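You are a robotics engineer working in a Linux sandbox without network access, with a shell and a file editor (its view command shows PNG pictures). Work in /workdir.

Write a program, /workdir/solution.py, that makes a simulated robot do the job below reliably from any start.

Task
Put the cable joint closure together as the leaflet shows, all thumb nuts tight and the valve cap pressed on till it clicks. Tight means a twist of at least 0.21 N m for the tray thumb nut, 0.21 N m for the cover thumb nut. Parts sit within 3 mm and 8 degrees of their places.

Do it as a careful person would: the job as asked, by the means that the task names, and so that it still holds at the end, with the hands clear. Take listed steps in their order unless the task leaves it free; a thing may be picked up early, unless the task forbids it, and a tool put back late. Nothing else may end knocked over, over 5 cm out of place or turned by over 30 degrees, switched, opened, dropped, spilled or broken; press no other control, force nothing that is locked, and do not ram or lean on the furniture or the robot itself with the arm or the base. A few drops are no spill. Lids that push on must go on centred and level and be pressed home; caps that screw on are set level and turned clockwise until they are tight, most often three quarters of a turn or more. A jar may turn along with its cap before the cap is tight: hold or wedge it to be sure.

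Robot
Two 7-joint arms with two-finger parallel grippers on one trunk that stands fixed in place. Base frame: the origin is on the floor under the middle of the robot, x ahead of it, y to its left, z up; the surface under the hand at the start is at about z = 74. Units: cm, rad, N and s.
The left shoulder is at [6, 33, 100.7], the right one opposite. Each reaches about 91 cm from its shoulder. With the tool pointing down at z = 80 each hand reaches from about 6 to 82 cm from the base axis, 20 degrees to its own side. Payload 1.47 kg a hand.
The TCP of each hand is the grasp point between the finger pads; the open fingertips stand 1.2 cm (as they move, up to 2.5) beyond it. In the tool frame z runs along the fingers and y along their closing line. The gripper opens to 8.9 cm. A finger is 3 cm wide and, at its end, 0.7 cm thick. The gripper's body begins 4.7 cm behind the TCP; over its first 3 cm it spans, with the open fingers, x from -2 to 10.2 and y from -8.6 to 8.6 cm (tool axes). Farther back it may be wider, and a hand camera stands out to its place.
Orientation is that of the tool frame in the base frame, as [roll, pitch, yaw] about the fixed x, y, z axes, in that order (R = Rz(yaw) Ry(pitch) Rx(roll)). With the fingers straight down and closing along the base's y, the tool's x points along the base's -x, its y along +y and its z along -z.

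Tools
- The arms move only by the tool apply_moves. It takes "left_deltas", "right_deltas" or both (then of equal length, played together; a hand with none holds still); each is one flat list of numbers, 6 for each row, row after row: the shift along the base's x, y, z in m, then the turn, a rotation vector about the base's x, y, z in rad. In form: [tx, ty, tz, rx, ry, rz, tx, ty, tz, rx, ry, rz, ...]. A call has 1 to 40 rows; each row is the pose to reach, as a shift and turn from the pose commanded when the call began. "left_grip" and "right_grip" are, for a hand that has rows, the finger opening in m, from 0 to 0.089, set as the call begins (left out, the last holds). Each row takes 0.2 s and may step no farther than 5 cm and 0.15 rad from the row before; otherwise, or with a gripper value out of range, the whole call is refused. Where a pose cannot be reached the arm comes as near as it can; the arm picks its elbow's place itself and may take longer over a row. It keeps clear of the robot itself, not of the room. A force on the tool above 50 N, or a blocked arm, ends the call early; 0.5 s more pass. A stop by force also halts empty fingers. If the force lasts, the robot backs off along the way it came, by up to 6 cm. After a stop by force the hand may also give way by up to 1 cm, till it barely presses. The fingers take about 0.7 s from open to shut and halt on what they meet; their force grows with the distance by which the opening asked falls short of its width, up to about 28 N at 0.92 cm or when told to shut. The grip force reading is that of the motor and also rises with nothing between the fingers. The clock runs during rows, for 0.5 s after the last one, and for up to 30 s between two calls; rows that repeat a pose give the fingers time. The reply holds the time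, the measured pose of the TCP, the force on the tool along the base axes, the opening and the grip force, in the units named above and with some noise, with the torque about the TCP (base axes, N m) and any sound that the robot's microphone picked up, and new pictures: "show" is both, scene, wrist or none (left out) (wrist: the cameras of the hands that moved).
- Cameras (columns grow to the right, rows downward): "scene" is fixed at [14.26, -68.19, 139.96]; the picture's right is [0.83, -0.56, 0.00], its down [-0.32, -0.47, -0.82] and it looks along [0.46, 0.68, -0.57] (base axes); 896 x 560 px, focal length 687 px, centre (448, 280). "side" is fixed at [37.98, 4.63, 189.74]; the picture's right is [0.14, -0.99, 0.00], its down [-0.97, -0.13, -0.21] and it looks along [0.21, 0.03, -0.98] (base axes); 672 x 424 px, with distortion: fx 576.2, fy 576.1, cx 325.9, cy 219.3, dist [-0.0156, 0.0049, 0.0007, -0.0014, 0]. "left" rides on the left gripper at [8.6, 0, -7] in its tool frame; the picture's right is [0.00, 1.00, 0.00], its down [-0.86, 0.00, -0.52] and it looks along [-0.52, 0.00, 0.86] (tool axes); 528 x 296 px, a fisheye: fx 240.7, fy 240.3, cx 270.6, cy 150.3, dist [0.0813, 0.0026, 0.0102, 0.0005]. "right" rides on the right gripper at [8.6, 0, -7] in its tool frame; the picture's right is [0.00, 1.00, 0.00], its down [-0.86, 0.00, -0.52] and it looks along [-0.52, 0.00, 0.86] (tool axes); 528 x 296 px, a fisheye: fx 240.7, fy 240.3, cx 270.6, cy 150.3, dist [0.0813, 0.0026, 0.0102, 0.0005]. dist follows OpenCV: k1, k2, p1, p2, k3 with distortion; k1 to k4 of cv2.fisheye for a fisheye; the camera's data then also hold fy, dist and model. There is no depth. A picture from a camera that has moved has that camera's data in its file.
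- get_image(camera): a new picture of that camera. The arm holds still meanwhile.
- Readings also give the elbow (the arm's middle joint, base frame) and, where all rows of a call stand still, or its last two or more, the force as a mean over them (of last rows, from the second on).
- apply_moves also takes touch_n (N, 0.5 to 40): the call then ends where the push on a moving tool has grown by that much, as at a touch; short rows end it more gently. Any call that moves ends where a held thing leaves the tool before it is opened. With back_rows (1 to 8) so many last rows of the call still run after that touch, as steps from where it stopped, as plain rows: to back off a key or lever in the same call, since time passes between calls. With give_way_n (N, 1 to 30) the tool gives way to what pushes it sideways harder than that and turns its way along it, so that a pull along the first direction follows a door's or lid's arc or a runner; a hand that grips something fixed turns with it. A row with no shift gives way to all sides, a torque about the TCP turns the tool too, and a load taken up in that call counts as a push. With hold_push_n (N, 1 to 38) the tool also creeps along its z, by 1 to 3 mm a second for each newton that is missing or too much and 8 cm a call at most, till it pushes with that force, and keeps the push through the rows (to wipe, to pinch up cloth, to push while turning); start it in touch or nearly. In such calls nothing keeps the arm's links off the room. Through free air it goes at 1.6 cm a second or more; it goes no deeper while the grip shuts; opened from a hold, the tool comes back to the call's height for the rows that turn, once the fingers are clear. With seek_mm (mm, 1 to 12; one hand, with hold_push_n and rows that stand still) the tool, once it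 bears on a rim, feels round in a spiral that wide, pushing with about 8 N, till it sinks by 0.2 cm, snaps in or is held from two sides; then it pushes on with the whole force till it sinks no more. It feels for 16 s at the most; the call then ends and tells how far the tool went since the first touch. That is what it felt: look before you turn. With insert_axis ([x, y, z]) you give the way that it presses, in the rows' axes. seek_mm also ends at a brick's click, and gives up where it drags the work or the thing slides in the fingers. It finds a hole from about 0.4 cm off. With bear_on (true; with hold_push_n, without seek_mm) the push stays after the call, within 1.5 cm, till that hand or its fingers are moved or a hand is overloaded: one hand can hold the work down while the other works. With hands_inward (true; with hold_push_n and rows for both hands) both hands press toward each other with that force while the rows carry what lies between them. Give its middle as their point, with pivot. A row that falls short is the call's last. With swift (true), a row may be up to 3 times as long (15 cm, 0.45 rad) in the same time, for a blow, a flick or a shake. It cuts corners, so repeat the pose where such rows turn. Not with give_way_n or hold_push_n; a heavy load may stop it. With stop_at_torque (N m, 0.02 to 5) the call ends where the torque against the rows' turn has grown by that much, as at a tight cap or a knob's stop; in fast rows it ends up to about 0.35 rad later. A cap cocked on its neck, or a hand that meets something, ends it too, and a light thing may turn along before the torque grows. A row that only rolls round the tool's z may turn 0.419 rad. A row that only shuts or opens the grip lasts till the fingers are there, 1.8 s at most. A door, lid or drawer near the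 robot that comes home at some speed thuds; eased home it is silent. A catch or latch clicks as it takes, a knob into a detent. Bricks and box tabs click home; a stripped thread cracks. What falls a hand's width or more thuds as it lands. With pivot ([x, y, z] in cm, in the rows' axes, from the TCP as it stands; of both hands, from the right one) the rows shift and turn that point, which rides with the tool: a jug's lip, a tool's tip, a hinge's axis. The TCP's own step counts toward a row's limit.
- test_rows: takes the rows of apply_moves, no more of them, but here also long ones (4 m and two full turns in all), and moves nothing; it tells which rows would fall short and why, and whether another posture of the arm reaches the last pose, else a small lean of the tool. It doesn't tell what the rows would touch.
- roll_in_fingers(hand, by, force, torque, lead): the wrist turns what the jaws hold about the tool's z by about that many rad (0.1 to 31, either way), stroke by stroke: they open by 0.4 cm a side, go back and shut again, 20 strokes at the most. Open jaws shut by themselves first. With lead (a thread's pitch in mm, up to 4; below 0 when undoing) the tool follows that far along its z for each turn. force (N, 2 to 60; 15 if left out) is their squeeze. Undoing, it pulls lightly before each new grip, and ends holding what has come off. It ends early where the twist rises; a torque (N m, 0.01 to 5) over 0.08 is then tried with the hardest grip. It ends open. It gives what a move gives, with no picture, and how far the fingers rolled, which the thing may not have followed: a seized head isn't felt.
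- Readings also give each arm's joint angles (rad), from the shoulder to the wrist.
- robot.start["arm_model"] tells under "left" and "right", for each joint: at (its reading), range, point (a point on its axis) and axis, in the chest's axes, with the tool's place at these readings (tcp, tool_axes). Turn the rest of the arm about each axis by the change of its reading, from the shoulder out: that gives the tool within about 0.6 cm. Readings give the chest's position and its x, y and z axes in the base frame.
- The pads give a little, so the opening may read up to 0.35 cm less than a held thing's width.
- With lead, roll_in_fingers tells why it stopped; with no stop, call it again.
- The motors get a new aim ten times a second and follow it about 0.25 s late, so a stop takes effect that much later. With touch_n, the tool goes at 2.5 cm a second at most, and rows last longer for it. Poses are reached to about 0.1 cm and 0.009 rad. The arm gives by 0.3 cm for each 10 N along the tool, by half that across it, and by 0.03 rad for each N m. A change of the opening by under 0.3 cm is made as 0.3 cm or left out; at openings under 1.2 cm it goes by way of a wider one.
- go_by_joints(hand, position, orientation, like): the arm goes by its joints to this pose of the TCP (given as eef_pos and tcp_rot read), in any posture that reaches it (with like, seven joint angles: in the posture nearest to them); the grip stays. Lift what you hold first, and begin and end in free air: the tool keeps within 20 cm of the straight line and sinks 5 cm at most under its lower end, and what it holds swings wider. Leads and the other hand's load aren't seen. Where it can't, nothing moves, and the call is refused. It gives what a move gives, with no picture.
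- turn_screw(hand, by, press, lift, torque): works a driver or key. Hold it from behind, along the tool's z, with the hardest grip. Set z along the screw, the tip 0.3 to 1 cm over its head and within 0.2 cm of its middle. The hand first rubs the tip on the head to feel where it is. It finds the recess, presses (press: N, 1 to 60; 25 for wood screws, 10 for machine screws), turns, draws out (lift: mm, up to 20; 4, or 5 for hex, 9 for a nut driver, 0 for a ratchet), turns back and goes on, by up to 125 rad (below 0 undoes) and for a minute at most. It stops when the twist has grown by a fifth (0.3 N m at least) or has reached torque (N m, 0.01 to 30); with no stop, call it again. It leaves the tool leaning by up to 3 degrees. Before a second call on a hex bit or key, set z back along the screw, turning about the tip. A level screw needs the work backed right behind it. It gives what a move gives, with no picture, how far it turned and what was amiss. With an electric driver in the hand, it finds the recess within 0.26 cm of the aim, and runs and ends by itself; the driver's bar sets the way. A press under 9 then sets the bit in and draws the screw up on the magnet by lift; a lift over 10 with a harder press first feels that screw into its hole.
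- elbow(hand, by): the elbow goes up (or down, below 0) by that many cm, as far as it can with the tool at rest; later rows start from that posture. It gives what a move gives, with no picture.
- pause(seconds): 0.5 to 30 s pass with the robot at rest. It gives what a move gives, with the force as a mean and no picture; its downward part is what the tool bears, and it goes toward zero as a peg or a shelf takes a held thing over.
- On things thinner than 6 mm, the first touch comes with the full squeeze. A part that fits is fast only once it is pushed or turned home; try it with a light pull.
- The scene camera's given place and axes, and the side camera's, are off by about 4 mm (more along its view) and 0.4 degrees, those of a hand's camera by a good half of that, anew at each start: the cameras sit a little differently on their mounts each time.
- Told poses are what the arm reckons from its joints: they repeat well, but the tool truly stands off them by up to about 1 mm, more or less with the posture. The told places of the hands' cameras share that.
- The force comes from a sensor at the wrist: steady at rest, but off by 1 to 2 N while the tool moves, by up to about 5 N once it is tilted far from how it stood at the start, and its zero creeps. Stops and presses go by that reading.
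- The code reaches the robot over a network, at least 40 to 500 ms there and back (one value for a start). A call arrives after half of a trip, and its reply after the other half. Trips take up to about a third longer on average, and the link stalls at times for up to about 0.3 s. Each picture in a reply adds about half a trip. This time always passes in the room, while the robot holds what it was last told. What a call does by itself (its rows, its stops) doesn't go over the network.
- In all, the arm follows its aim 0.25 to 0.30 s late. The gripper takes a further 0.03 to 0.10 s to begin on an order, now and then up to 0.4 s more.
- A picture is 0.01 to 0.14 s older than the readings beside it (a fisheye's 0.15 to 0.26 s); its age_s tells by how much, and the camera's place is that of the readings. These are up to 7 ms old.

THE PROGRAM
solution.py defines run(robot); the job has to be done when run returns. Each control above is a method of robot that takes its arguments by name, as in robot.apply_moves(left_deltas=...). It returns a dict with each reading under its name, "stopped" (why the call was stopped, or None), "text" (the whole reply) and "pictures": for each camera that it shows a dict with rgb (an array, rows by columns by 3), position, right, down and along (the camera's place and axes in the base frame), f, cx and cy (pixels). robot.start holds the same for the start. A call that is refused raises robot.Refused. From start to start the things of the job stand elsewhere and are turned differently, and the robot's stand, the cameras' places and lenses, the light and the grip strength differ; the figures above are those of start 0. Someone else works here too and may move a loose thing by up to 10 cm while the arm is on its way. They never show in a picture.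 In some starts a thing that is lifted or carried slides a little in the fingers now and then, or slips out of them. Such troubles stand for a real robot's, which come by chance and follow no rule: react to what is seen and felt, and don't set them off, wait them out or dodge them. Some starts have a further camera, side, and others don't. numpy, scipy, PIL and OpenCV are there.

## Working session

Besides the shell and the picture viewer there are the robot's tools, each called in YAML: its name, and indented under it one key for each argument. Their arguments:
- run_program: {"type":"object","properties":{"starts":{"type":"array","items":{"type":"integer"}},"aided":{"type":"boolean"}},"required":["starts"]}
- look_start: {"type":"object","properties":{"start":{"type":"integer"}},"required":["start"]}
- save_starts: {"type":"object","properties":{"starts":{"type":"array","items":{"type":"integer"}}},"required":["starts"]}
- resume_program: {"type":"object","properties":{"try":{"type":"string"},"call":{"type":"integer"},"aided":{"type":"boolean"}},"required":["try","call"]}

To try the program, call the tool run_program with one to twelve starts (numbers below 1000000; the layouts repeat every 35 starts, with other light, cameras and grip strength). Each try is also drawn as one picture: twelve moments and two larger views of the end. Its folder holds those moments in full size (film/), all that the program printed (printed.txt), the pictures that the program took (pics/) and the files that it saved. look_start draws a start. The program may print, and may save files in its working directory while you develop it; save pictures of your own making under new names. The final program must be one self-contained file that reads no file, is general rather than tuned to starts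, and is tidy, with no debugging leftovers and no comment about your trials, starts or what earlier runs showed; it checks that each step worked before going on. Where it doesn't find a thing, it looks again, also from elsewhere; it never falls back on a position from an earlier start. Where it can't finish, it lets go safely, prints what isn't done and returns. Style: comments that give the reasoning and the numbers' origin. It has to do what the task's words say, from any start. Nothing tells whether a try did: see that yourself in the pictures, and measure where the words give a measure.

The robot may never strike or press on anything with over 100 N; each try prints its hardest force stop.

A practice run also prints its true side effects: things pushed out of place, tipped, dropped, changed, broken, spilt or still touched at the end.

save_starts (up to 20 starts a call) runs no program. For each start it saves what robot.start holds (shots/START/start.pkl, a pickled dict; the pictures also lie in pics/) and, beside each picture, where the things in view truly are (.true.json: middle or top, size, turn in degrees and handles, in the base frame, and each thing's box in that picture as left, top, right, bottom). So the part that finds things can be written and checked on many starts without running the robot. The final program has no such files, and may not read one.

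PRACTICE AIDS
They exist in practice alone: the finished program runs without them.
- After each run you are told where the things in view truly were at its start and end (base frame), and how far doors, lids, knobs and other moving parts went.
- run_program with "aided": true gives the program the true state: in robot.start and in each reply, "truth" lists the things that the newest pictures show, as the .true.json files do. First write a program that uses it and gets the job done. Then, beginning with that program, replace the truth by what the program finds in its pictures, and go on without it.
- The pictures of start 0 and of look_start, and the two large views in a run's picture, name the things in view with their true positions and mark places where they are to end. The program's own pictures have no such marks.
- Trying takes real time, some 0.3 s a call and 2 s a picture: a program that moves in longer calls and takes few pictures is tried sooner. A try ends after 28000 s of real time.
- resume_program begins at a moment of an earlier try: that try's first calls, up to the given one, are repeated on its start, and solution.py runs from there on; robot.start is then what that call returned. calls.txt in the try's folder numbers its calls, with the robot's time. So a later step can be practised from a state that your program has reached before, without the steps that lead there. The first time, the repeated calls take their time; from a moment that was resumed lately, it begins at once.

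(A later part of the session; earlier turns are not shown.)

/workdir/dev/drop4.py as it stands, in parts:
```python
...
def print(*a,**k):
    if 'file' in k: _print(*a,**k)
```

run_program:
  starts: [1001,1002,1003,1004,1005,1006,1007,1008,1009,1010,1011,1012]

```text
start 1001: the program ran to its end; ended at 973 s after 381 calls; force stops 0; side effects: none; picture: runs/044_start1001/film.png
truly, at the start (base frame, cm): closure shell middle [61.0, -9.0, 77.7], turned -90.0 degrees; cable seal middle [48.2, -3.3, 75.7], turned -116.0 degrees; blanking seal middle [72.4, 6.1, 75.7], turned 58.0 degrees; blanking seal middle [80.4, -38.1, 75.7], turned 49.0 degrees; cable seal middle [70.5, -27.7, 75.7], turned 80.0 degrees; desiccant cartridge middle [73.7, -36.7, 76.3], turned -177.0 degrees; earth link middle [79.8, -26.6, 76.0], turned 1.0 degrees; splice tray middle [74.9, -59.0, 74.5], turned -177.0 degrees; splice tray middle [61.5, -31.9, 74.5], turned -61.0 degrees; splice tray middle [52.1, -50.8, 74.5], turned -99.0 degrees; splice tray middle [41.5, -28.7, 74.5], turned -76.0 degrees; tray lid middle [69.4, -47.3, 75.2], turned -2.0 degrees; closure cover middle [75.8, 25.6, 76.1], turned 0.0 degrees; tray thumb nut middle [59.4, 12.0, 74.8], turned -125.0 degrees; cover thumb nut middle [44.6, -16.3, 74.8], turned 131.0 degrees; cover thumb nut middle [50.2, 12.8, 74.8], turned 85.0 degrees
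truly, at the end (base frame, cm): closure shell middle [60.9, -9.0, 77.7], turned -90.0 degrees; cable seal middle [63.3, -22.0, 78.1], turned -90.0 degrees; blanking seal middle [63.1, 3.9, 78.1], turned 90.0 degrees; blanking seal middle [58.7, -22.0, 78.1], turned 90.0 degrees; cable seal middle [58.5, 4.0, 78.1], turned 90.0 degrees; desiccant cartridge middle [60.9, 0.8, 77.1], turned -117.0 degrees; earth link middle [61.0, -18.8, 76.8], turned 90.0 degrees; splice tray middle [61.0, -9.0, 75.7], turned -90.0 degrees; splice tray middle [60.9, -8.9, 76.7], turned 90.0 degrees; splice tray middle [60.9, -9.0, 78.7], turned -90.0 degrees; tray lid middle [60.9, -8.9, 79.4], turned 90.0 degrees; closure cover middle [60.9, -9.1, 81.9], turned -90.0 degrees; tray thumb nut middle [60.9, -9.0, 80.4], turned -155.0 degrees; cover thumb nut middle [67.5, -18.0, 81.3], turned 90.0 degrees; cover thumb nut middle [54.2, -0.1, 81.3], turned 59.0 degrees; cover thumb nut middle [67.4, 0.0, 81.3], turned 158.0 degrees

start 1002: the program ran to its end; ended at 972 s after 368 calls; force stops 0; side effects: none; picture: runs/044_start1002/film.png
truly, at the start (base frame, cm): closure shell middle [58.6, -8.6, 77.7], turned -89.0 degrees; cable seal middle [43.4, -10.5, 75.7], turned 178.0 degrees; blanking seal middle [73.4, -10.5, 75.7], turned -111.0 degrees; blanking seal middle [74.2, -23.7, 75.7], turned -140.0 degrees; cable seal middle [45.6, -3.0, 75.7], turned -149.0 degrees; desiccant cartridge middle [77.1, -53.3, 76.3], turned 22.0 degrees; earth link middle [64.0, -28.3, 76.0], turned 89.0 degrees; splice tray middle [30.7, -12.4, 74.5], turned -88.0 degrees; splice tray middle [68.3, -39.5, 74.5], turned 7.0 degrees; splice tray middle [56.6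, -57.3, 74.5], turned 1.0 degrees; splice tray middle [41.5, -34.2, 74.5], turned -46.0 degrees; tray lid middle [71.0, -47.5, 75.2], turned 0.0 degrees; closure cover middle [62.5, 29.0, 76.1], turned 9.0 degrees; tray thumb nut middle [54.4, 10.5, 74.8], turned -17.0 degrees; cover thumb nut middle [73.1, -5.2, 74.8], turned 45.0 degrees; cover thumb nut middle [43.5, 12.1, 74.8], turned 62.0 degrees
truly, at the end (base frame, cm): closure shell middle [58.5, -8.7, 77.7], turned -89.0 degrees; cable seal middle [56.1, 4.3, 78.1], turned 91.0 degrees; blanking seal middle [56.4, -21.7, 78.1], turned -91.0 degrees; blanking seal middle [60.7, 4.3, 78.1], turned -89.0 degrees; cable seal middle [61.0, -21.7, 78.1], turned 91.0 degrees; desiccant cartridge middle [58.5, 1.2, 77.1], turned -38.0 degrees; earth link middle [58.7, -18.5, 76.8], turned 91.0 degrees; splice tray middle [58.6, -8.6, 75.7], turned -89.0 degrees; splice tray middle [58.6, -8.7, 76.7], turned 91.0 degrees; splice tray middle [58.6, -8.6, 77.7], turned 91.0 degrees; splice tray middle [58.6, -8.6, 78.7], turned 91.0 degrees; tray lid middle [58.6, -8.7, 79.4], turned 91.0 degrees; closure cover middle [58.6, -8.8, 81.9], turned -89.0 degrees; tray thumb nut middle [58.5, -8.7, 80.4], turned -40.0 degrees; cover thumb nut middle [65.0, 0.4, 81.3], turned 46.0 degrees; cover thumb nut middle [51.8, 0.2, 81.3], turned 34.0 degrees

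start 1003: the program ran to its end; ended at 1688 s after 539 calls; force stops 0; side effects: none; picture: runs/044_start1003/film.png
truly, at the start (base frame, cm): closure shell middle [45.5, 4.4, 77.7], turned -2.0 degrees; cable seal middle [62.8, 13.6, 75.7], turned -146.0 degrees; blanking seal middle [68.0, -2.6, 75.7], turned -89.0 degrees; blanking seal middle [68.3, -12.3, 75.7], turned -2.0 degrees; cable seal middle [80.1, 31.1, 75.7], turned 55.0 degrees; desiccant cartridge middle [73.8, -22.3, 76.3], turned -67.0 degrees; earth link middle [63.2, -20.7, 76.0], turned -85.0 degrees; splice tray middle [50.1, -29.8, 74.5], turned -7.0 degrees; splice tray middle [69.7, -30.0, 74.5], turned 4.0 degrees; splice tray middle [45.1, -46.6, 74.5], turned -67.0 degrees; splice tray middle [37.8, -16.8, 74.5], turned -137.0 degrees; tray lid middle [75.1, -41.0, 75.2], turned -10.0 degrees; closure cover middle [60.1, 30.6, 76.1], turned -2.0 degrees; tray thumb nut middle [65.6, 3.4, 74.8], turned -15.0 degrees; cover thumb nut middle [50.6, 18.2, 74.8], turned 128.0 degrees; cover thumb nut middle [63.0, -8.1, 74.8], turned 130.0 degrees
truly, at the end (base frame, cm): closure shell middle [45.2, 4.8, 77.7], turned -4.0 degrees; cable seal middle [32.1, 3.5, 78.1], turned 176.0 degrees; blanking seal middle [58.1, 1.5, 78.1], turned -5.0 degrees; blanking seal middle [32.5, 8.1, 78.1], turned -4.0 degrees; cable seal middle [58.4, 6.1, 78.1], turned -4.0 degrees; desiccant cartridge middle [35.5, 5.5, 77.1], turned -42.0 degrees; earth link middle [55.1, 4.1, 76.8], turned -4.0 degrees; splice tray middle [45.3, 4.8, 76.7], turned -4.0 degrees; splice tray middle [45.3, 4.8, 77.7], turned -4.0 degrees; splice tray middle [45.3, 4.8, 78.7], turned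 176.0 degrees; tray lid middle [45.3, 4.8, 79.4], turned -4.0 degrees; closure cover middle [45.3, 4.7, 81.9], turned -4.0 degrees; tray thumb nut middle [45.2, 4.8, 80.4], turned -53.0 degrees; cover thumb nut middle [53.7, -2.4, 81.3], turned 61.0 degrees; cover thumb nut middle [35.8, -1.1, 81.3], turned 126.0 degrees; cover thumb nut middle [54.7, 10.7, 81.3], turned 63.0 degrees
orange tray: it is not where it was
green tray: it slipped out of the fingers
cover thumb nut: it does not seem to be home
cover thumb nut: it does not seem to be home
cover thumb nut: it does not seem to be home
cover thumb nut: it does not seem to be home
cover thumb nut: it does not seem to be home
cover thumb nut: it does not seem to be home
cover thumb nut: it does not seem to be home
cover thumb nut: it does not seem to be home
cover thumb nut: it does not seem to be home
cover thumb nut: it does not seem to be home

start 1004: the program ran to its end; ended at 972 s after 356 calls; force stops 0; side effects: none; picture: runs/044_start1004/film.png
truly, at the start (base frame, cm): closure shell middle [56.0, -4.0, 77.7], turned -90.0 degrees; cable seal middle [41.1, 0.2, 75.7], turned -168.0 degrees; blanking seal middle [67.8, -5.1, 75.7], turned 90.0 degrees; blanking seal middle [74.7, -14.0, 75.7], turned -68.0 degrees; cable seal middle [52.0, 14.4, 75.7], turned 156.0 degrees; desiccant cartridge middle [57.5, -22.4, 76.3], turned 176.0 degrees; earth link middle [74.4, -5.8, 76.0], turned -162.0 degrees; splice tray middle [50.4, -28.8, 74.5], turned 95.0 degrees; splice tray middle [62.8, -31.6, 74.5], turned 9.0 degrees; splice tray middle [53.1, -52.1, 74.5], turned -42.0 degrees; splice tray middle [31.8, -19.1, 74.5], turned 45.0 degrees; tray lid middle [76.8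, -43.5, 75.2], turned -5.0 degrees; closure cover middle [67.7, 30.5, 76.1], turned -1.0 degrees; tray thumb nut middle [68.5, 0.7, 74.8], turned 136.0 degrees; cover thumb nut middle [35.6, -6.4, 74.8], turned -96.0 degrees; cover thumb nut middle [38.1, 16.5, 74.8], turned -165.0 degrees
truly, at the end (base frame, cm): closure shell middle [56.0, -4.0, 77.7], turned -90.0 degrees; cable seal middle [58.3, -17.0, 78.1], turned 90.0 degrees; blanking seal middle [58.3, 9.1, 78.1], turned 90.0 degrees; blanking seal middle [53.7, -17.0, 78.1], turned -91.0 degrees; cable seal middle [53.7, 9.1, 78.1], turned 90.0 degrees; desiccant cartridge middle [56.1, 5.9, 77.1], turned -154.0 degrees; earth link middle [56.1, -13.7, 76.8], turned -90.0 degrees; splice tray middle [56.1, -3.9, 75.7], turned 90.0 degrees; splice tray middle [56.0, -3.9, 76.7], turned 90.0 degrees; splice tray middle [56.0, -4.0, 77.7], turned 90.0 degrees; splice tray middle [56.1, -3.9, 78.7], turned 90.0 degrees; tray lid middle [56.0, -4.0, 79.4], turned 90.0 degrees; closure cover middle [56.0, -4.0, 81.9], turned -90.0 degrees; tray thumb nut middle [56.0, -4.0, 80.4], turned 140.0 degrees; cover thumb nut middle [62.6, -13.0, 81.3], turned -126.0 degrees; cover thumb nut middle [49.4, 5.0, 81.3], turned 165.0 degrees

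start 1005: the program ran to its end; ended at 1285 s after 408 calls; force stops 0; side effects: none; picture: runs/044_start1005/film.png
truly, at the start (base frame, cm): closure shell middle [59.5, -1.2, 77.7], turned -85.0 degrees; cable seal middle [59.8, 25.2, 75.7], turned -134.0 degrees; blanking seal middle [71.5, -4.9, 75.7], turned 6.0 degrees; blanking seal middle [40.8, -17.8, 75.7], turned -127.0 degrees; cable seal middle [50.8, 24.0, 75.7], turned 179.0 degrees; desiccant cartridge middle [75.1, -36.8, 76.3], turned 61.0 degrees; earth link middle [88.3, -34.3, 76.0], turned 9.0 degrees; splice tray middle [50.5, -29.1, 74.5], turned 8.0 degrees; splice tray middle [71.0, -26.3, 74.5], turned 3.0 degrees; splice tray middle [35.6, -37.3, 74.5], turned -80.0 degrees; splice tray middle [53.5, -20.5, 74.5], turned 1.0 degrees; tray lid middle [60.1, -44.1, 75.2], turned 5.0 degrees; closure cover middle [58.9, 38.3, 76.1], turned -3.0 degrees; tray thumb nut middle [62.9, 17.0, 74.8], turned -167.0 degrees; cover thumb nut middle [38.6, 8.7, 74.8], turned -4.0 degrees; cover thumb nut middle [68.8, 16.7, 74.8], turned 79.0 degrees
truly, at the end (base frame, cm): closure shell middle [57.5, -1.3, 77.7], turned -86.0 degrees; cable seal middle [54.4, 11.5, 78.1], turned -86.0 degrees; blanking seal middle [56.1, -14.4, 78.1], turned -87.0 degrees; blanking seal middle [59.0, 11.8, 78.1], turned -86.0 degrees; cable seal middle [60.7, -14.1, 78.1], turned 94.0 degrees; desiccant cartridge middle [56.9, 8.4, 77.1], turned 124.0 degrees; earth link middle [58.2, -11.0, 76.8], turned 94.0 degrees; splice tray middle [57.5, -1.3, 75.7], turned 94.0 degrees; splice tray middle [57.5, -1.2, 76.7], turned 93.0 degrees; splice tray middle [57.5, -1.2, 77.7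], turned 93.0 degrees; splice tray middle [57.5, -1.3, 78.7], turned 94.0 degrees; tray lid middle [57.5, -1.3, 79.4], turned 94.0 degrees; closure cover middle [57.5, -1.5, 81.9], turned -86.0 degrees; tray thumb nut middle [57.5, -1.3, 80.4], turned 137.0 degrees; cover thumb nut middle [64.6, -9.9, 81.3], turned -57.0 degrees; cover thumb nut middle [51.5, -10.7, 81.3], turned 19.0 degrees
blanking seal: it is not where it was

start 1006: the program ran to its end; ended at 1033 s after 379 calls; force stops 0; side effects: none; picture: runs/044_start1006/film.png
truly, at the start (base frame, cm): closure shell middle [61.0, -4.0, 77.7], turned -90.0 degrees; cable seal middle [79.1, 5.2, 75.7], turned -41.0 degrees; blanking seal middle [70.0, -25.2, 75.7], turned -91.0 degrees; blanking seal middle [64.3, 19.9, 75.7], turned -126.0 degrees; cable seal middle [44.8, -12.9, 75.7], turned 1.0 degrees; desiccant cartridge middle [72.5, -8.0, 76.3], turned -177.0 degrees; earth link middle [38.2, -10.6, 76.0], turned 170.0 degrees; splice tray middle [50.6, -43.0, 74.5], turned 9.0 degrees; splice tray middle [77.0, -29.2, 74.5], turned -95.0 degrees; splice tray middle [68.4, -53.5, 74.5], turned -136.0 degrees; splice tray middle [57.4, -28.6, 74.5], turned -2.0 degrees; tray lid middle [68.2, -40.9, 75.2], turned -1.0 degrees; closure cover middle [73.2, 32.8, 76.1], turned 1.0 degrees; tray thumb nut middle [78.0, 10.6, 74.8], turned 53.0 degrees; cover thumb nut middle [53.8, 17.8, 74.8], turned 30.0 degrees; cover thumb nut middle [73.7, 16.6, 74.8], turned -129.0 degrees
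truly, at the end (base frame, cm): closure shell middle [60.9, -4.0, 77.7], turned -90.0 degrees; cable seal middle [63.2, -16.9, 78.1], turned -89.0 degrees; blanking seal middle [58.7, -17.0, 78.1], turned -90.0 degrees; blanking seal middle [63.1, 9.0, 78.1], turned -90.0 degrees; cable seal middle [58.5, 9.1, 78.1], turned -90.0 degrees; desiccant cartridge middle [60.9, 5.8, 77.1], turned -87.0 degrees; earth link middle [61.0, -13.7, 76.8], turned 90.0 degrees; splice tray middle [60.9, -3.9, 75.7], turned 90.0 degrees; splice tray middle [60.9, -3.9, 76.7], turned -90.0 degrees; splice tray middle [60.9, -4.0, 77.7], turned -90.0 degrees; splice tray middle [60.9, -3.9, 78.7], turned 90.0 degrees; tray lid middle [60.9, -4.0, 79.4], turned 90.0 degrees; closure cover middle [61.0, -4.1, 81.9], turned -90.0 degrees; tray thumb nut middle [60.9, -4.0, 80.4], turned -10.0 degrees; cover thumb nut middle [54.2, 5.0, 81.3], turned -2.0 degrees; cover thumb nut middle [54.3, -13.0, 81.3], turned 172.0 degrees
cable seal: it is not where it was

start 1007: the program ran to its end; ended at 977 s after 362 calls; force stops 0; side effects: none; picture: runs/044_start1007/film.png
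truly, at the start (base frame, cm): closure shell middle [56.0, -9.0, 77.7], turned -90.0 degrees; cable seal middle [74.8, -19.2, 75.7], turned 24.0 degrees; blanking seal middle [74.4, -7.9, 75.7], turned -4.0 degrees; blanking seal middle [44.5, -15.0, 75.7], turned -84.0 degrees; cable seal middle [46.2, 8.7, 75.7], turned 43.0 degrees; desiccant cartridge middle [71.3, 0.3, 76.3], turned -67.0 degrees; earth link middle [63.4, -27.1, 76.0], turned -84.0 degrees; splice tray middle [41.2, -45.5, 74.5], turned -121.0 degrees; splice tray middle [68.5, -35.1, 74.5], turned -8.0 degrees; splice tray middle [57.0, -57.5, 74.5], turned 3.0 degrees; splice tray middle [46.0, -33.2, 74.5], turned -175.0 degrees; tray lid middle [72.4, -45.6, 75.2], turned -15.0 degrees; closure cover middle [53.7, 26.8, 76.1], turned -9.0 degrees; tray thumb nut middle [72.9, 18.5, 74.8], turned 69.0 degrees; cover thumb nut middle [39.0, 1.2, 74.8], turned 180.0 degrees; cover thumb nut middle [73.5, 10.8, 74.8], turned -42.0 degrees
truly, at the end (base frame, cm): closure shell middle [55.9, -9.0, 77.7], turned -90.0 degrees; cable seal middle [58.2, -22.0, 78.1], turned 91.0 degrees; blanking seal middle [53.6, -22.0, 78.1], turned -90.0 degrees; blanking seal middle [58.2, 4.0, 78.1], turned -90.0 degrees; cable seal middle [53.6, 4.0, 78.1], turned 90.0 degrees; desiccant cartridge middle [55.9, 0.8, 77.1], turned -127.0 degrees; earth link middle [55.9, -18.8, 76.8], turned -90.0 degrees; splice tray middle [55.9, -8.9, 75.7], turned -90.0 degrees; splice tray middle [55.9, -9.0, 76.7], turned 90.0 degrees; splice tray middle [56.0, -9.0, 77.7], turned 90.0 degrees; splice tray middle [55.9, -8.9, 78.7], turned -90.0 degrees; tray lid middle [55.9, -8.9, 79.4], turned 90.0 degrees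; closure cover middle [55.9, -9.0, 81.9], turned -90.0 degrees; tray thumb nut middle [55.9, -9.0, 80.4], turned 39.0 degrees; cover thumb nut middle [62.5, -18.0, 81.3], turned 121.0 degrees; cover thumb nut middle [62.5, 0.0, 81.3], turned -89.0 degrees

start 1008: the program ran to its end; ended at 1032 s after 364 calls; force stops 0; side effects: none; picture: runs/044_start1008/film.png
truly, at the start (base frame, cm): closure shell middle [48.0, -0.9, 77.7], turned 175.0 degrees; cable seal middle [65.8, -16.8, 75.7], turned 8.0 degrees; blanking seal middle [74.1, -10.1, 75.7], turned -73.0 degrees; blanking seal middle [57.9, -24.8, 75.7], turned -31.0 degrees; cable seal middle [52.3, -20.4, 75.7], turned 60.0 degrees; desiccant cartridge middle [57.0, -13.6, 76.3], turned -45.0 degrees; earth link middle [79.1, -52.9, 76.0], turned -94.0 degrees; splice tray middle [58.6, -35.5, 74.5], turned -93.0 degrees; splice tray middle [75.0, -34.6, 74.5], turned 1.0 degrees; splice tray middle [47.8, -42.6, 74.5], turned -98.0 degrees; splice tray middle [41.9, -19.0, 74.5], turned -121.0 degrees; tray lid middle [80.1, -42.3, 75.2], turned 5.0 degrees; closure cover middle [57.9, 34.5, 76.1], turned -8.0 degrees; tray thumb nut middle [72.5, 17.8, 74.8], turned 75.0 degrees; cover thumb nut middle [50.5, 14.4, 74.8], turned -61.0 degrees; cover thumb nut middle [36.4, 20.6, 74.8], turned -149.0 degrees
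truly, at the end (base frame, cm): closure shell middle [47.9, -0.9, 77.7], turned 175.0 degrees; cable seal middle [34.8, -2.1, 78.1], turned -5.0 degrees; blanking seal middle [35.2, 2.5, 78.1], turned -5.0 degrees; blanking seal middle [60.7, -4.3, 78.1], turned -5.0 degrees; cable seal middle [61.1, 0.3, 78.1], turned 175.0 degrees; earth link middle [38.2, 0.0, 76.8], turned -5.0 degrees; splice tray middle [48.0, -0.9, 75.7], turned -5.0 degrees; splice tray middle [48.0, -0.8, 76.7], turned -5.0 degrees; splice tray middle [48.0, -0.9, 77.7], turned -5.0 degrees; tray lid middle [48.0, -0.8, 79.4], turned -5.0 degrees; closure cover middle [48.0, -1.0, 81.9], turned -5.0 degrees; tray thumb nut middle [47.9, -0.9, 80.4], turned 24.0 degrees; cover thumb nut middle [57.4, 4.9, 81.3], turned -80.0 degrees; cover thumb nut middle [39.5, 6.4, 81.3], turned 174.0 degrees; cover thumb nut middle [56.3, -8.2, 81.3], turned -116.0 degrees; cover thumb nut middle [38.3, -6.7, 81.3], turned -57.0 degrees
tray thumb nut: it slipped out of the fingers

start 1009: the program ran to its end; ended at 1268 s after 487 calls; force stops 0; side effects: none; picture: runs/044_start1009/film.png
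truly, at the start (base frame, cm): closure shell middle [55.3, -7.9, 77.7], turned -90.0 degrees; cable seal middle [64.2, 9.3, 75.7], turned -87.0 degrees; blanking seal middle [51.3, -26.9, 75.7], turned 143.0 degrees; blanking seal middle [39.3, -16.3, 75.7], turned 179.0 degrees; cable seal middle [56.3, 9.1, 75.7], turned -130.0 degrees; desiccant cartridge middle [65.1, -26.1, 76.3], turned -60.0 degrees; earth link middle [60.5, -35.8, 76.0], turned -163.0 degrees; splice tray middle [47.8, -38.9, 74.5], turned -30.0 degrees; splice tray middle [71.2, -38.9, 74.5], turned 1.0 degrees; splice tray middle [64.8, -61.9, 74.5], turned 32.0 degrees; splice tray middle [45.8, -56.2, 74.5], turned -158.0 degrees; tray lid middle [67.4, -48.2, 75.2], turned 2.0 degrees; closure cover middle [58.1, 26.4, 76.1], turned 168.0 degrees; tray thumb nut middle [42.3, 7.5, 74.8], turned -36.0 degrees; cover thumb nut middle [74.4, 5.2, 74.8], turned -45.0 degrees; cover thumb nut middle [70.3, -3.0, 74.8], turned 138.0 degrees
truly, at the end (base frame, cm): closure shell middle [55.3, -8.1, 77.7], turned -90.0 degrees; cable seal middle [53.1, 4.9, 78.1], turned -90.0 degrees; blanking seal middle [57.7, 5.0, 78.1], turned 89.0 degrees; blanking seal middle [52.9, -21.1, 78.1], turned 89.0 degrees; cable seal middle [57.5, -21.1, 78.1], turned -89.0 degrees; desiccant cartridge middle [55.4, 1.8, 77.1], turned -30.0 degrees; earth link middle [55.3, -17.9, 76.8], turned -90.0 degrees; splice tray middle [55.3, -8.0, 75.7], turned 90.0 degrees; splice tray middle [55.3, -8.0, 76.7], turned 90.0 degrees; splice tray middle [55.3, -8.0, 77.7], turned 90.0 degrees; splice tray middle [55.3, -8.0, 78.7], turned -91.0 degrees; tray lid middle [55.3, -8.1, 79.4], turned 90.0 degrees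; closure cover middle [55.3, -8.2, 81.9], turned 90.0 degrees; tray thumb nut middle [55.3, -8.1, 80.4], turned -39.0 degrees; cover thumb nut middle [61.9, 0.9, 81.3], turned -82.0 degrees; cover thumb nut middle [48.6, -17.0, 81.3], turned 118.0 degrees
cable seal: it has slid in the fingers

start 1010: the program ran to its end; ended at 1136 s after 382 calls; force stops 0; side effects: none; picture: runs/044_start1010/film.png
truly, at the start (base frame, cm): closure shell middle [56.0, 1.0, 77.7], turned -90.0 degrees; cable seal middle [44.3, 3.5, 75.7], turned 60.0 degrees; blanking seal middle [59.3, -20.2, 75.7], turned 18.0 degrees; blanking seal middle [68.0, 22.6, 75.7], turned 81.0 degrees; cable seal middle [73.4, -0.4, 75.7], turned -65.0 degrees; desiccant cartridge middle [74.1, -17.5, 76.3], turned 61.0 degrees; earth link middle [68.5, -8.1, 76.0], turned -44.0 degrees; splice tray middle [46.1, -23.4, 74.5], turned -7.0 degrees; splice tray middle [77.1, -27.1, 74.5], turned -25.0 degrees; splice tray middle [44.2, -44.1, 74.5], turned 14.0 degrees; splice tray middle [36.5, -9.3, 74.5], turned 161.0 degrees; tray lid middle [69.2, -39.4, 75.2], turned -11.0 degrees; closure cover middle [73.5, 35.0, 76.1], turned 6.0 degrees; tray thumb nut middle [68.5, 16.5, 74.8], turned -153.0 degrees; cover thumb nut middle [74.0, 9.8, 74.8], turned -74.0 degrees; cover thumb nut middle [49.1, 21.5, 74.8], turned 63.0 degrees
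truly, at the end (base frame, cm): closure shell middle [55.9, 1.0, 77.7], turned -90.0 degrees; cable seal middle [53.6, 14.0, 78.1], turned 90.0 degrees; blanking seal middle [53.6, -12.0, 78.1], turned 90.0 degrees; blanking seal middle [58.2, 14.0, 78.1], turned 90.0 degrees; cable seal middle [58.2, -12.0, 78.1], turned -89.0 degrees; desiccant cartridge middle [56.0, 10.8, 77.1], turned 91.0 degrees; earth link middle [56.0, -8.8, 76.8], turned -90.0 degrees; splice tray middle [56.0, 1.1, 75.7], turned 90.0 degrees; splice tray middle [56.0, 1.1, 76.7], turned 90.0 degrees; splice tray middle [56.0, 1.0, 77.7], turned 90.0 degrees; splice tray middle [56.0, 1.1, 78.7], turned -90.0 degrees; tray lid middle [56.0, 1.1, 79.4], turned 90.0 degrees; closure cover middle [56.0, 0.9, 81.9], turned -90.0 degrees; tray thumb nut middle [55.9, 1.0, 80.4], turned -179.0 degrees; cover thumb nut middle [62.5, 10.0, 81.3], turned 13.0 degrees; cover thumb nut middle [49.3, 10.0, 81.3], turned 30.0 degrees
blanking seal: it is not where it was

start 1011: the program ran to its end; ended at 1102 s after 415 calls; force stops 0; side effects: none; picture: runs/044_start1011/film.png
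truly, at the start (base frame, cm): closure shell middle [57.3, 5.1, 77.7], turned -85.0 degrees; cable seal middle [71.4, 26.1, 75.7], turned 174.0 degrees; blanking seal middle [42.6, 1.3, 75.7], turned -114.0 degrees; blanking seal middle [68.2, -29.6, 75.7], turned 98.0 degrees; cable seal middle [41.9, 10.5, 75.7], turned -10.0 degrees; desiccant cartridge middle [71.3, -11.4, 76.3], turned 136.0 degrees; earth link middle [65.9, -19.8, 76.0], turned 102.0 degrees; splice tray middle [32.7, -16.1, 74.5], turned -82.0 degrees; splice tray middle [65.5, -42.2, 74.5], turned -165.0 degrees; splice tray middle [36.5, -35.1, 74.5], turned 55.0 degrees; splice tray middle [57.7, -20.5, 74.5], turned 98.0 degrees; tray lid middle [82.3, -27.9, 75.2], turned -3.0 degrees; closure cover middle [61.1, 41.8, 76.1], turned 6.0 degrees; tray thumb nut middle [73.6, 18.9, 74.8], turned 129.0 degrees; cover thumb nut middle [31.6, 16.6, 74.8], turned -87.0 degrees; cover thumb nut middle [58.7, 23.8, 74.8], turned 120.0 degrees
truly, at the end (base frame, cm): closure shell middle [57.2, 5.1, 77.7], turned -85.0 degrees; cable seal middle [60.7, -7.7, 78.1], turned 95.0 degrees; blanking seal middle [58.3, 18.2, 78.1], turned -85.0 degrees; blanking seal middle [56.1, -8.1, 78.1], turned 95.0 degrees; cable seal middle [53.7, 17.8, 78.1], turned 95.0 degrees; desiccant cartridge middle [56.4, 14.9, 77.1], turned 171.0 degrees; earth link middle [58.2, -4.7, 76.8], turned 95.0 degrees; splice tray middle [57.3, 5.2, 75.7], turned -85.0 degrees; splice tray middle [57.3, 5.1, 76.7], turned -85.0 degrees; splice tray middle [57.3, 5.0, 77.7], turned -85.0 degrees; splice tray middle [57.3, 5.1, 78.7], turned 95.0 degrees; tray lid middle [57.3, 5.1, 79.4], turned 95.0 degrees; closure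 cover middle [57.3, 5.0, 81.9], turned -85.0 degrees; tray thumb nut middle [57.2, 5.1, 80.4], turned 77.0 degrees; cover thumb nut middle [63.0, 14.6, 81.3], turned -110.0 degrees; cover thumb nut middle [64.6, -3.3, 81.3], turned 68.0 degrees
blanking seal: it has slid in the fingers
earth link: it does not seem to be home
green tray: it has slid in the fingers
green tray: it slipped out of the fingers

start 1012: the program ran to its end; ended at 895 s after 355 calls; force stops 0; side effects: none; picture: runs/044_start1012/film.png
truly, at the start (base frame, cm): closure shell middle [56.0, 1.0, 77.7], turned -90.0 degrees; cable seal middle [70.3, 2.1, 75.7], turned 84.0 degrees; blanking seal middle [44.8, -0.4, 75.7], turned 32.0 degrees; blanking seal middle [70.2, -2.6, 75.7], turned 130.0 degrees; cable seal middle [74.3, 9.7, 75.7], turned -179.0 degrees; desiccant cartridge middle [70.2, -11.4, 76.3], turned -26.0 degrees; earth link middle [70.7, -22.9, 76.0], turned 23.0 degrees; splice tray middle [35.5, -25.4, 74.5], turned 31.0 degrees; splice tray middle [57.0, -29.5, 74.5], turned 172.0 degrees; splice tray middle [50.3, -40.0, 74.5], turned 177.0 degrees; splice tray middle [52.6, -21.1, 74.5], turned -3.0 degrees; tray lid middle [79.4, -36.7, 75.2], turned 7.0 degrees; closure cover middle [68.4, 33.3, 76.1], turned 5.0 degrees; tray thumb nut middle [48.4, 17.9, 74.8], turned -76.0 degrees; cover thumb nut middle [57.7, 19.0, 74.8], turned -102.0 degrees; cover thumb nut middle [41.5, 24.5, 74.8], turned 150.0 degrees
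truly, at the end (base frame, cm): closure shell middle [55.8, 1.1, 77.7], turned -90.0 degrees; cable seal middle [53.4, 14.1, 78.1], turned 90.0 degrees; blanking seal middle [53.5, -12.0, 78.1], turned -90.0 degrees; blanking seal middle [58.1, 14.0, 78.1], turned 90.0 degrees; cable seal middle [58.1, -11.9, 78.1], turned -90.0 degrees; desiccant cartridge middle [55.8, 10.9, 77.1], turned 4.0 degrees; earth link middle [55.9, -8.8, 76.8], turned 90.0 degrees; splice tray middle [55.8, 1.1, 75.7], turned 90.0 degrees; splice tray middle [55.9, 1.2, 76.7], turned -90.0 degrees; splice tray middle [55.8, 1.1, 77.7], turned -90.0 degrees; splice tray middle [55.8, 1.1, 78.7], turned 90.0 degrees; tray lid middle [55.9, 1.1, 79.4], turned 90.0 degrees; closure cover middle [55.9, 1.0, 81.9], turned -90.0 degrees; tray thumb nut middle [55.8, 1.1, 80.4], turned -13.0 degrees; cover thumb nut middle [49.2, -7.9, 81.3], turned 164.0 degrees; cover thumb nut middle [49.2, 10.1, 81.3], turned 121.0 degrees
```

```bash
cd /workdir; md5sum solution.py /tmp/solution_044.py; ls -d runs/044_*; ls runs/044_start1003; ls runs/044_start1003/film
```

```text
b00dde7c7d351e388d527d74519b79f3  solution.py
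b00dde7c7d351e388d527d74519b79f3  /tmp/solution_044.py
runs/044_start1001
runs/044_start1002
runs/044_start1003
runs/044_start1004
runs/044_start1005
runs/044_start1006
runs/044_start1007
runs/044_start1008
runs/044_start1009
runs/044_start1010
runs/044_start1011
runs/044_start1012
calls.txt
film
film.png
pics
printed.txt
solution.py
00_0s.png
01_42s.png
02_120s.png
03_179s.png
04_257s.png
05_361s.png
06_586s.png
07_805s.png
08_997s.png
09_1166s.png
10_1445s.png
11_1688s.png
```

```bash
cd /workdir; for d in runs/044_*; do echo "== $d"; cat $d/printed.txt | head -40; done
```

```text
== runs/044_start1001
== runs/044_start1002
== runs/044_start1003
orange tray: it is not where it was
green tray: it slipped out of the fingers
cover thumb nut: it does not seem to be home
cover thumb nut: it does not seem to be home
cover thumb nut: it does not seem to be home
cover thumb nut: it does not seem to be home
cover thumb nut: it does not seem to be home
cover thumb nut: it does not seem to be home
cover thumb nut: it does not seem to be home
cover thumb nut: it does not seem to be home
cover thumb nut: it does not seem to be home
cover thumb nut: it does not seem to be home
== runs/044_start1004
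== runs/044_start1005
blanking seal: it is not where it was
== runs/044_start1006
cable seal: it is not where it was
== runs/044_start1007
== runs/044_start1008
tray thumb nut: it slipped out of the fingers
== runs/044_start1009
cable seal: it has slid in the fingers
== runs/044_start1010
blanking seal: it is not where it was
== runs/044_start1011
blanking seal: it has slid in the fingers
earth link: it does not seem to be home
green tray: it has slid in the fingers
green tray: it slipped out of the fingers
== runs/044_start1012
```

View /workdir/runs/044_start1003/film.png

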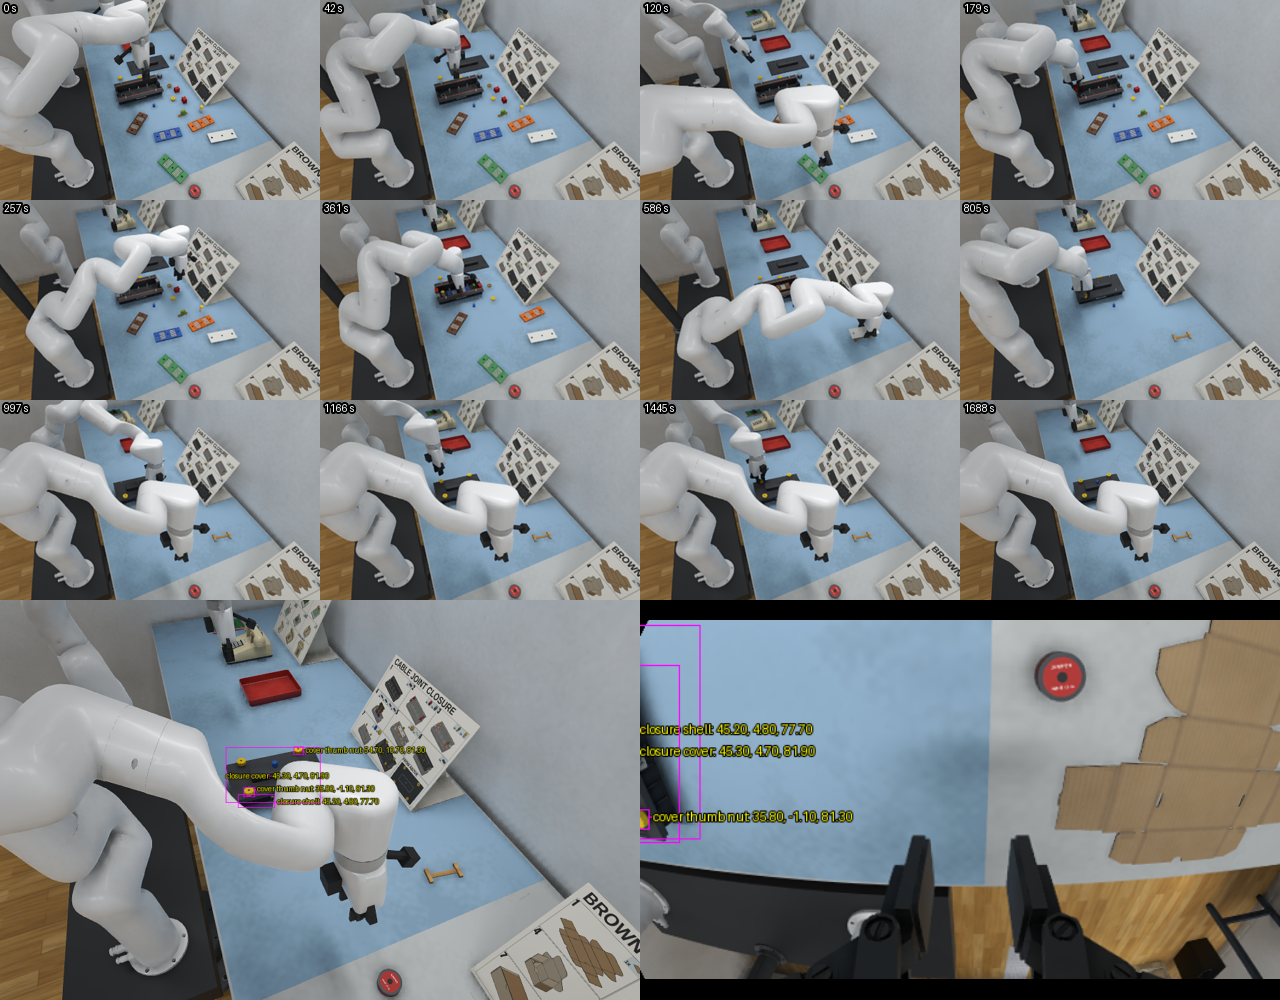

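```bash
cd /workdir; wc -l solution.py; grep -n "does not seem to be home" solution.py; wc -l runs/044_start1003/calls.txt; tail -150 runs/044_start1003/calls.txt | cut -c1-220; ls runs/044_start1003/pics | wc -l; python3 -c "
from PIL import Image
print(Image.open('runs/044_start1003/film.png').size)"
```

```text
2289 solution.py
1911:        raise Setback("it does not seem to be home")
539 runs/044_start1003/calls.txt
390 1239.7 s apply_moves
391 1242.3 s apply_moves
392 1243.6 s apply_moves
393 1246.8 s apply_moves
394 1251.0 s apply_moves
395 1252.6 s apply_moves
396 1254.6 s apply_moves
397 1256.2 s apply_moves
398 1257.5 s apply_moves
399 1258.8 s apply_moves
400 1260.7 s apply_moves
401 1266.8 s apply_moves
402 1270.1 s apply_moves
403 1273.6 s apply_moves
404 1283.6 s apply_moves
405 1287.9 s apply_moves
406 1290.5 s apply_moves
407 1292.2 s apply_moves
408 1295.6 s apply_moves
409 1299.7 s apply_moves
410 1301.3 s apply_moves
411 1303.6 s apply_moves
412 1305.1 s apply_moves
413 1306.4 s apply_moves
414 1307.7 s apply_moves
415 1309.6 s apply_moves
416 1315.8 s apply_moves
417 1319.2 s apply_moves
418 1322.7 s apply_moves
419 1332.6 s apply_moves
420 1336.9 s apply_moves
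421 1339.5 s apply_moves
422 1340.8 s apply_moves
423 1344.1 s apply_moves
424 1348.2 s apply_moves
425 1349.8 s apply_moves
426 1351.7 s apply_moves
427 1353.4 s apply_moves
428 1354.7 s apply_moves
429 1356.0 s apply_moves
430 1357.3 s apply_moves
431 1359.2 s apply_moves
432 1365.2 s apply_moves
433 1368.8 s apply_moves
434 1372.3 s apply_moves
435 1381.3 s apply_moves
436 1385.6 s apply_moves
437 1388.3 s apply_moves
438 1389.8 s apply_moves
439 1393.1 s apply_moves
440 1397.2 s apply_moves
441 1398.8 s apply_moves
442 1400.6 s apply_moves
443 1402.1 s apply_moves
444 1403.5 s apply_moves
445 1404.8 s apply_moves
446 1406.7 s apply_moves
447 1412.7 s apply_moves
448 1416.2 s apply_moves
449 1419.7 s apply_moves
450 1427.9 s apply_moves
451 1432.1 s apply_moves
452 1434.7 s apply_moves
453 1436.2 s apply_moves
454 1439.3 s apply_moves
455 1443.8 s apply_moves
456 1445.4 s apply_moves
457 1447.2 s apply_moves
458 1448.7 s apply_moves
459 1450.0 s apply_moves
460 1451.3 s apply_moves
461 1453.2 s apply_moves
462 1459.3 s apply_moves
463 1462.6 s apply_moves
464 1466.1 s apply_moves
465 1474.8 s apply_moves
466 1479.1 s apply_moves
467 1481.7 s apply_moves
468 1483.0 s apply_moves
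469 1486.1 s apply_moves
470 1491.0 s apply_moves
471 1492.7 s apply_moves
472 1494.4 s apply_moves
473 1495.9 s apply_moves
474 1497.2 s apply_moves
475 1498.5 s apply_moves
476 1500.4 s apply_moves
477 1506.3 s apply_moves
478 1509.8 s apply_moves
479 1513.3 s apply_moves
480 1523.1 s apply_moves
481 1527.3 s apply_moves
482 1529.9 s apply_moves
483 1531.2 s apply_moves
484 1534.3 s apply_moves
485 1538.8 s apply_moves
486 1540.7 s apply_moves
487 1542.8 s apply_moves
488 1544.3 s apply_moves
489 1545.7 s apply_moves
490 1547.0 s apply_moves
491 1548.9 s apply_moves
492 1555.0 s apply_moves
493 1558.5 s apply_moves
494 1562.0 s apply_moves
495 1572.3 s apply_moves
496 1576.6 s apply_moves
497 1579.2 s apply_moves
498 1580.7 s apply_moves
499 1583.8 s apply_moves
500 1588.3 s apply_moves
501 1590.0 s apply_moves
502 1591.7 s apply_moves
503 1593.2 s apply_moves
504 1594.5 s apply_moves
505 1595.8 s apply_moves
506 1597.7 s apply_moves
507 1603.6 s apply_moves
508 1607.1 s apply_moves
509 1610.6 s apply_moves
510 1621.3 s apply_moves
511 1625.5 s apply_moves
512 1628.2 s apply_moves
513 1629.5 s apply_moves
514 1632.4 s apply_moves
515 1637.4 s apply_moves
516 1639.0 s apply_moves
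517 1640.8 s apply_moves
518 1642.5 s apply_moves
519 1643.8 s apply_moves
520 1645.1 s apply_moves
521 1646.4 s apply_moves
522 1647.7 s apply_moves
523 1649.0 s apply_moves
524 1650.3 s apply_moves
525 1651.6 s apply_moves
526 1652.9 s apply_moves
527 1654.8 s apply_moves
528 1661.2 s apply_moves
529 1665.5 s apply_moves
530 1668.1 s apply_moves
531 1669.4 s apply_moves
532 1670.9 s apply_moves
533 1673.4 s apply_moves
534 1675.0 s apply_moves
535 1677.4 s apply_moves
536 1679.9 s apply_moves
537 1681.6 s apply_moves
538 1683.5 s apply_moves
539 1687.6 s apply_moves
368
(1280, 1000)
```

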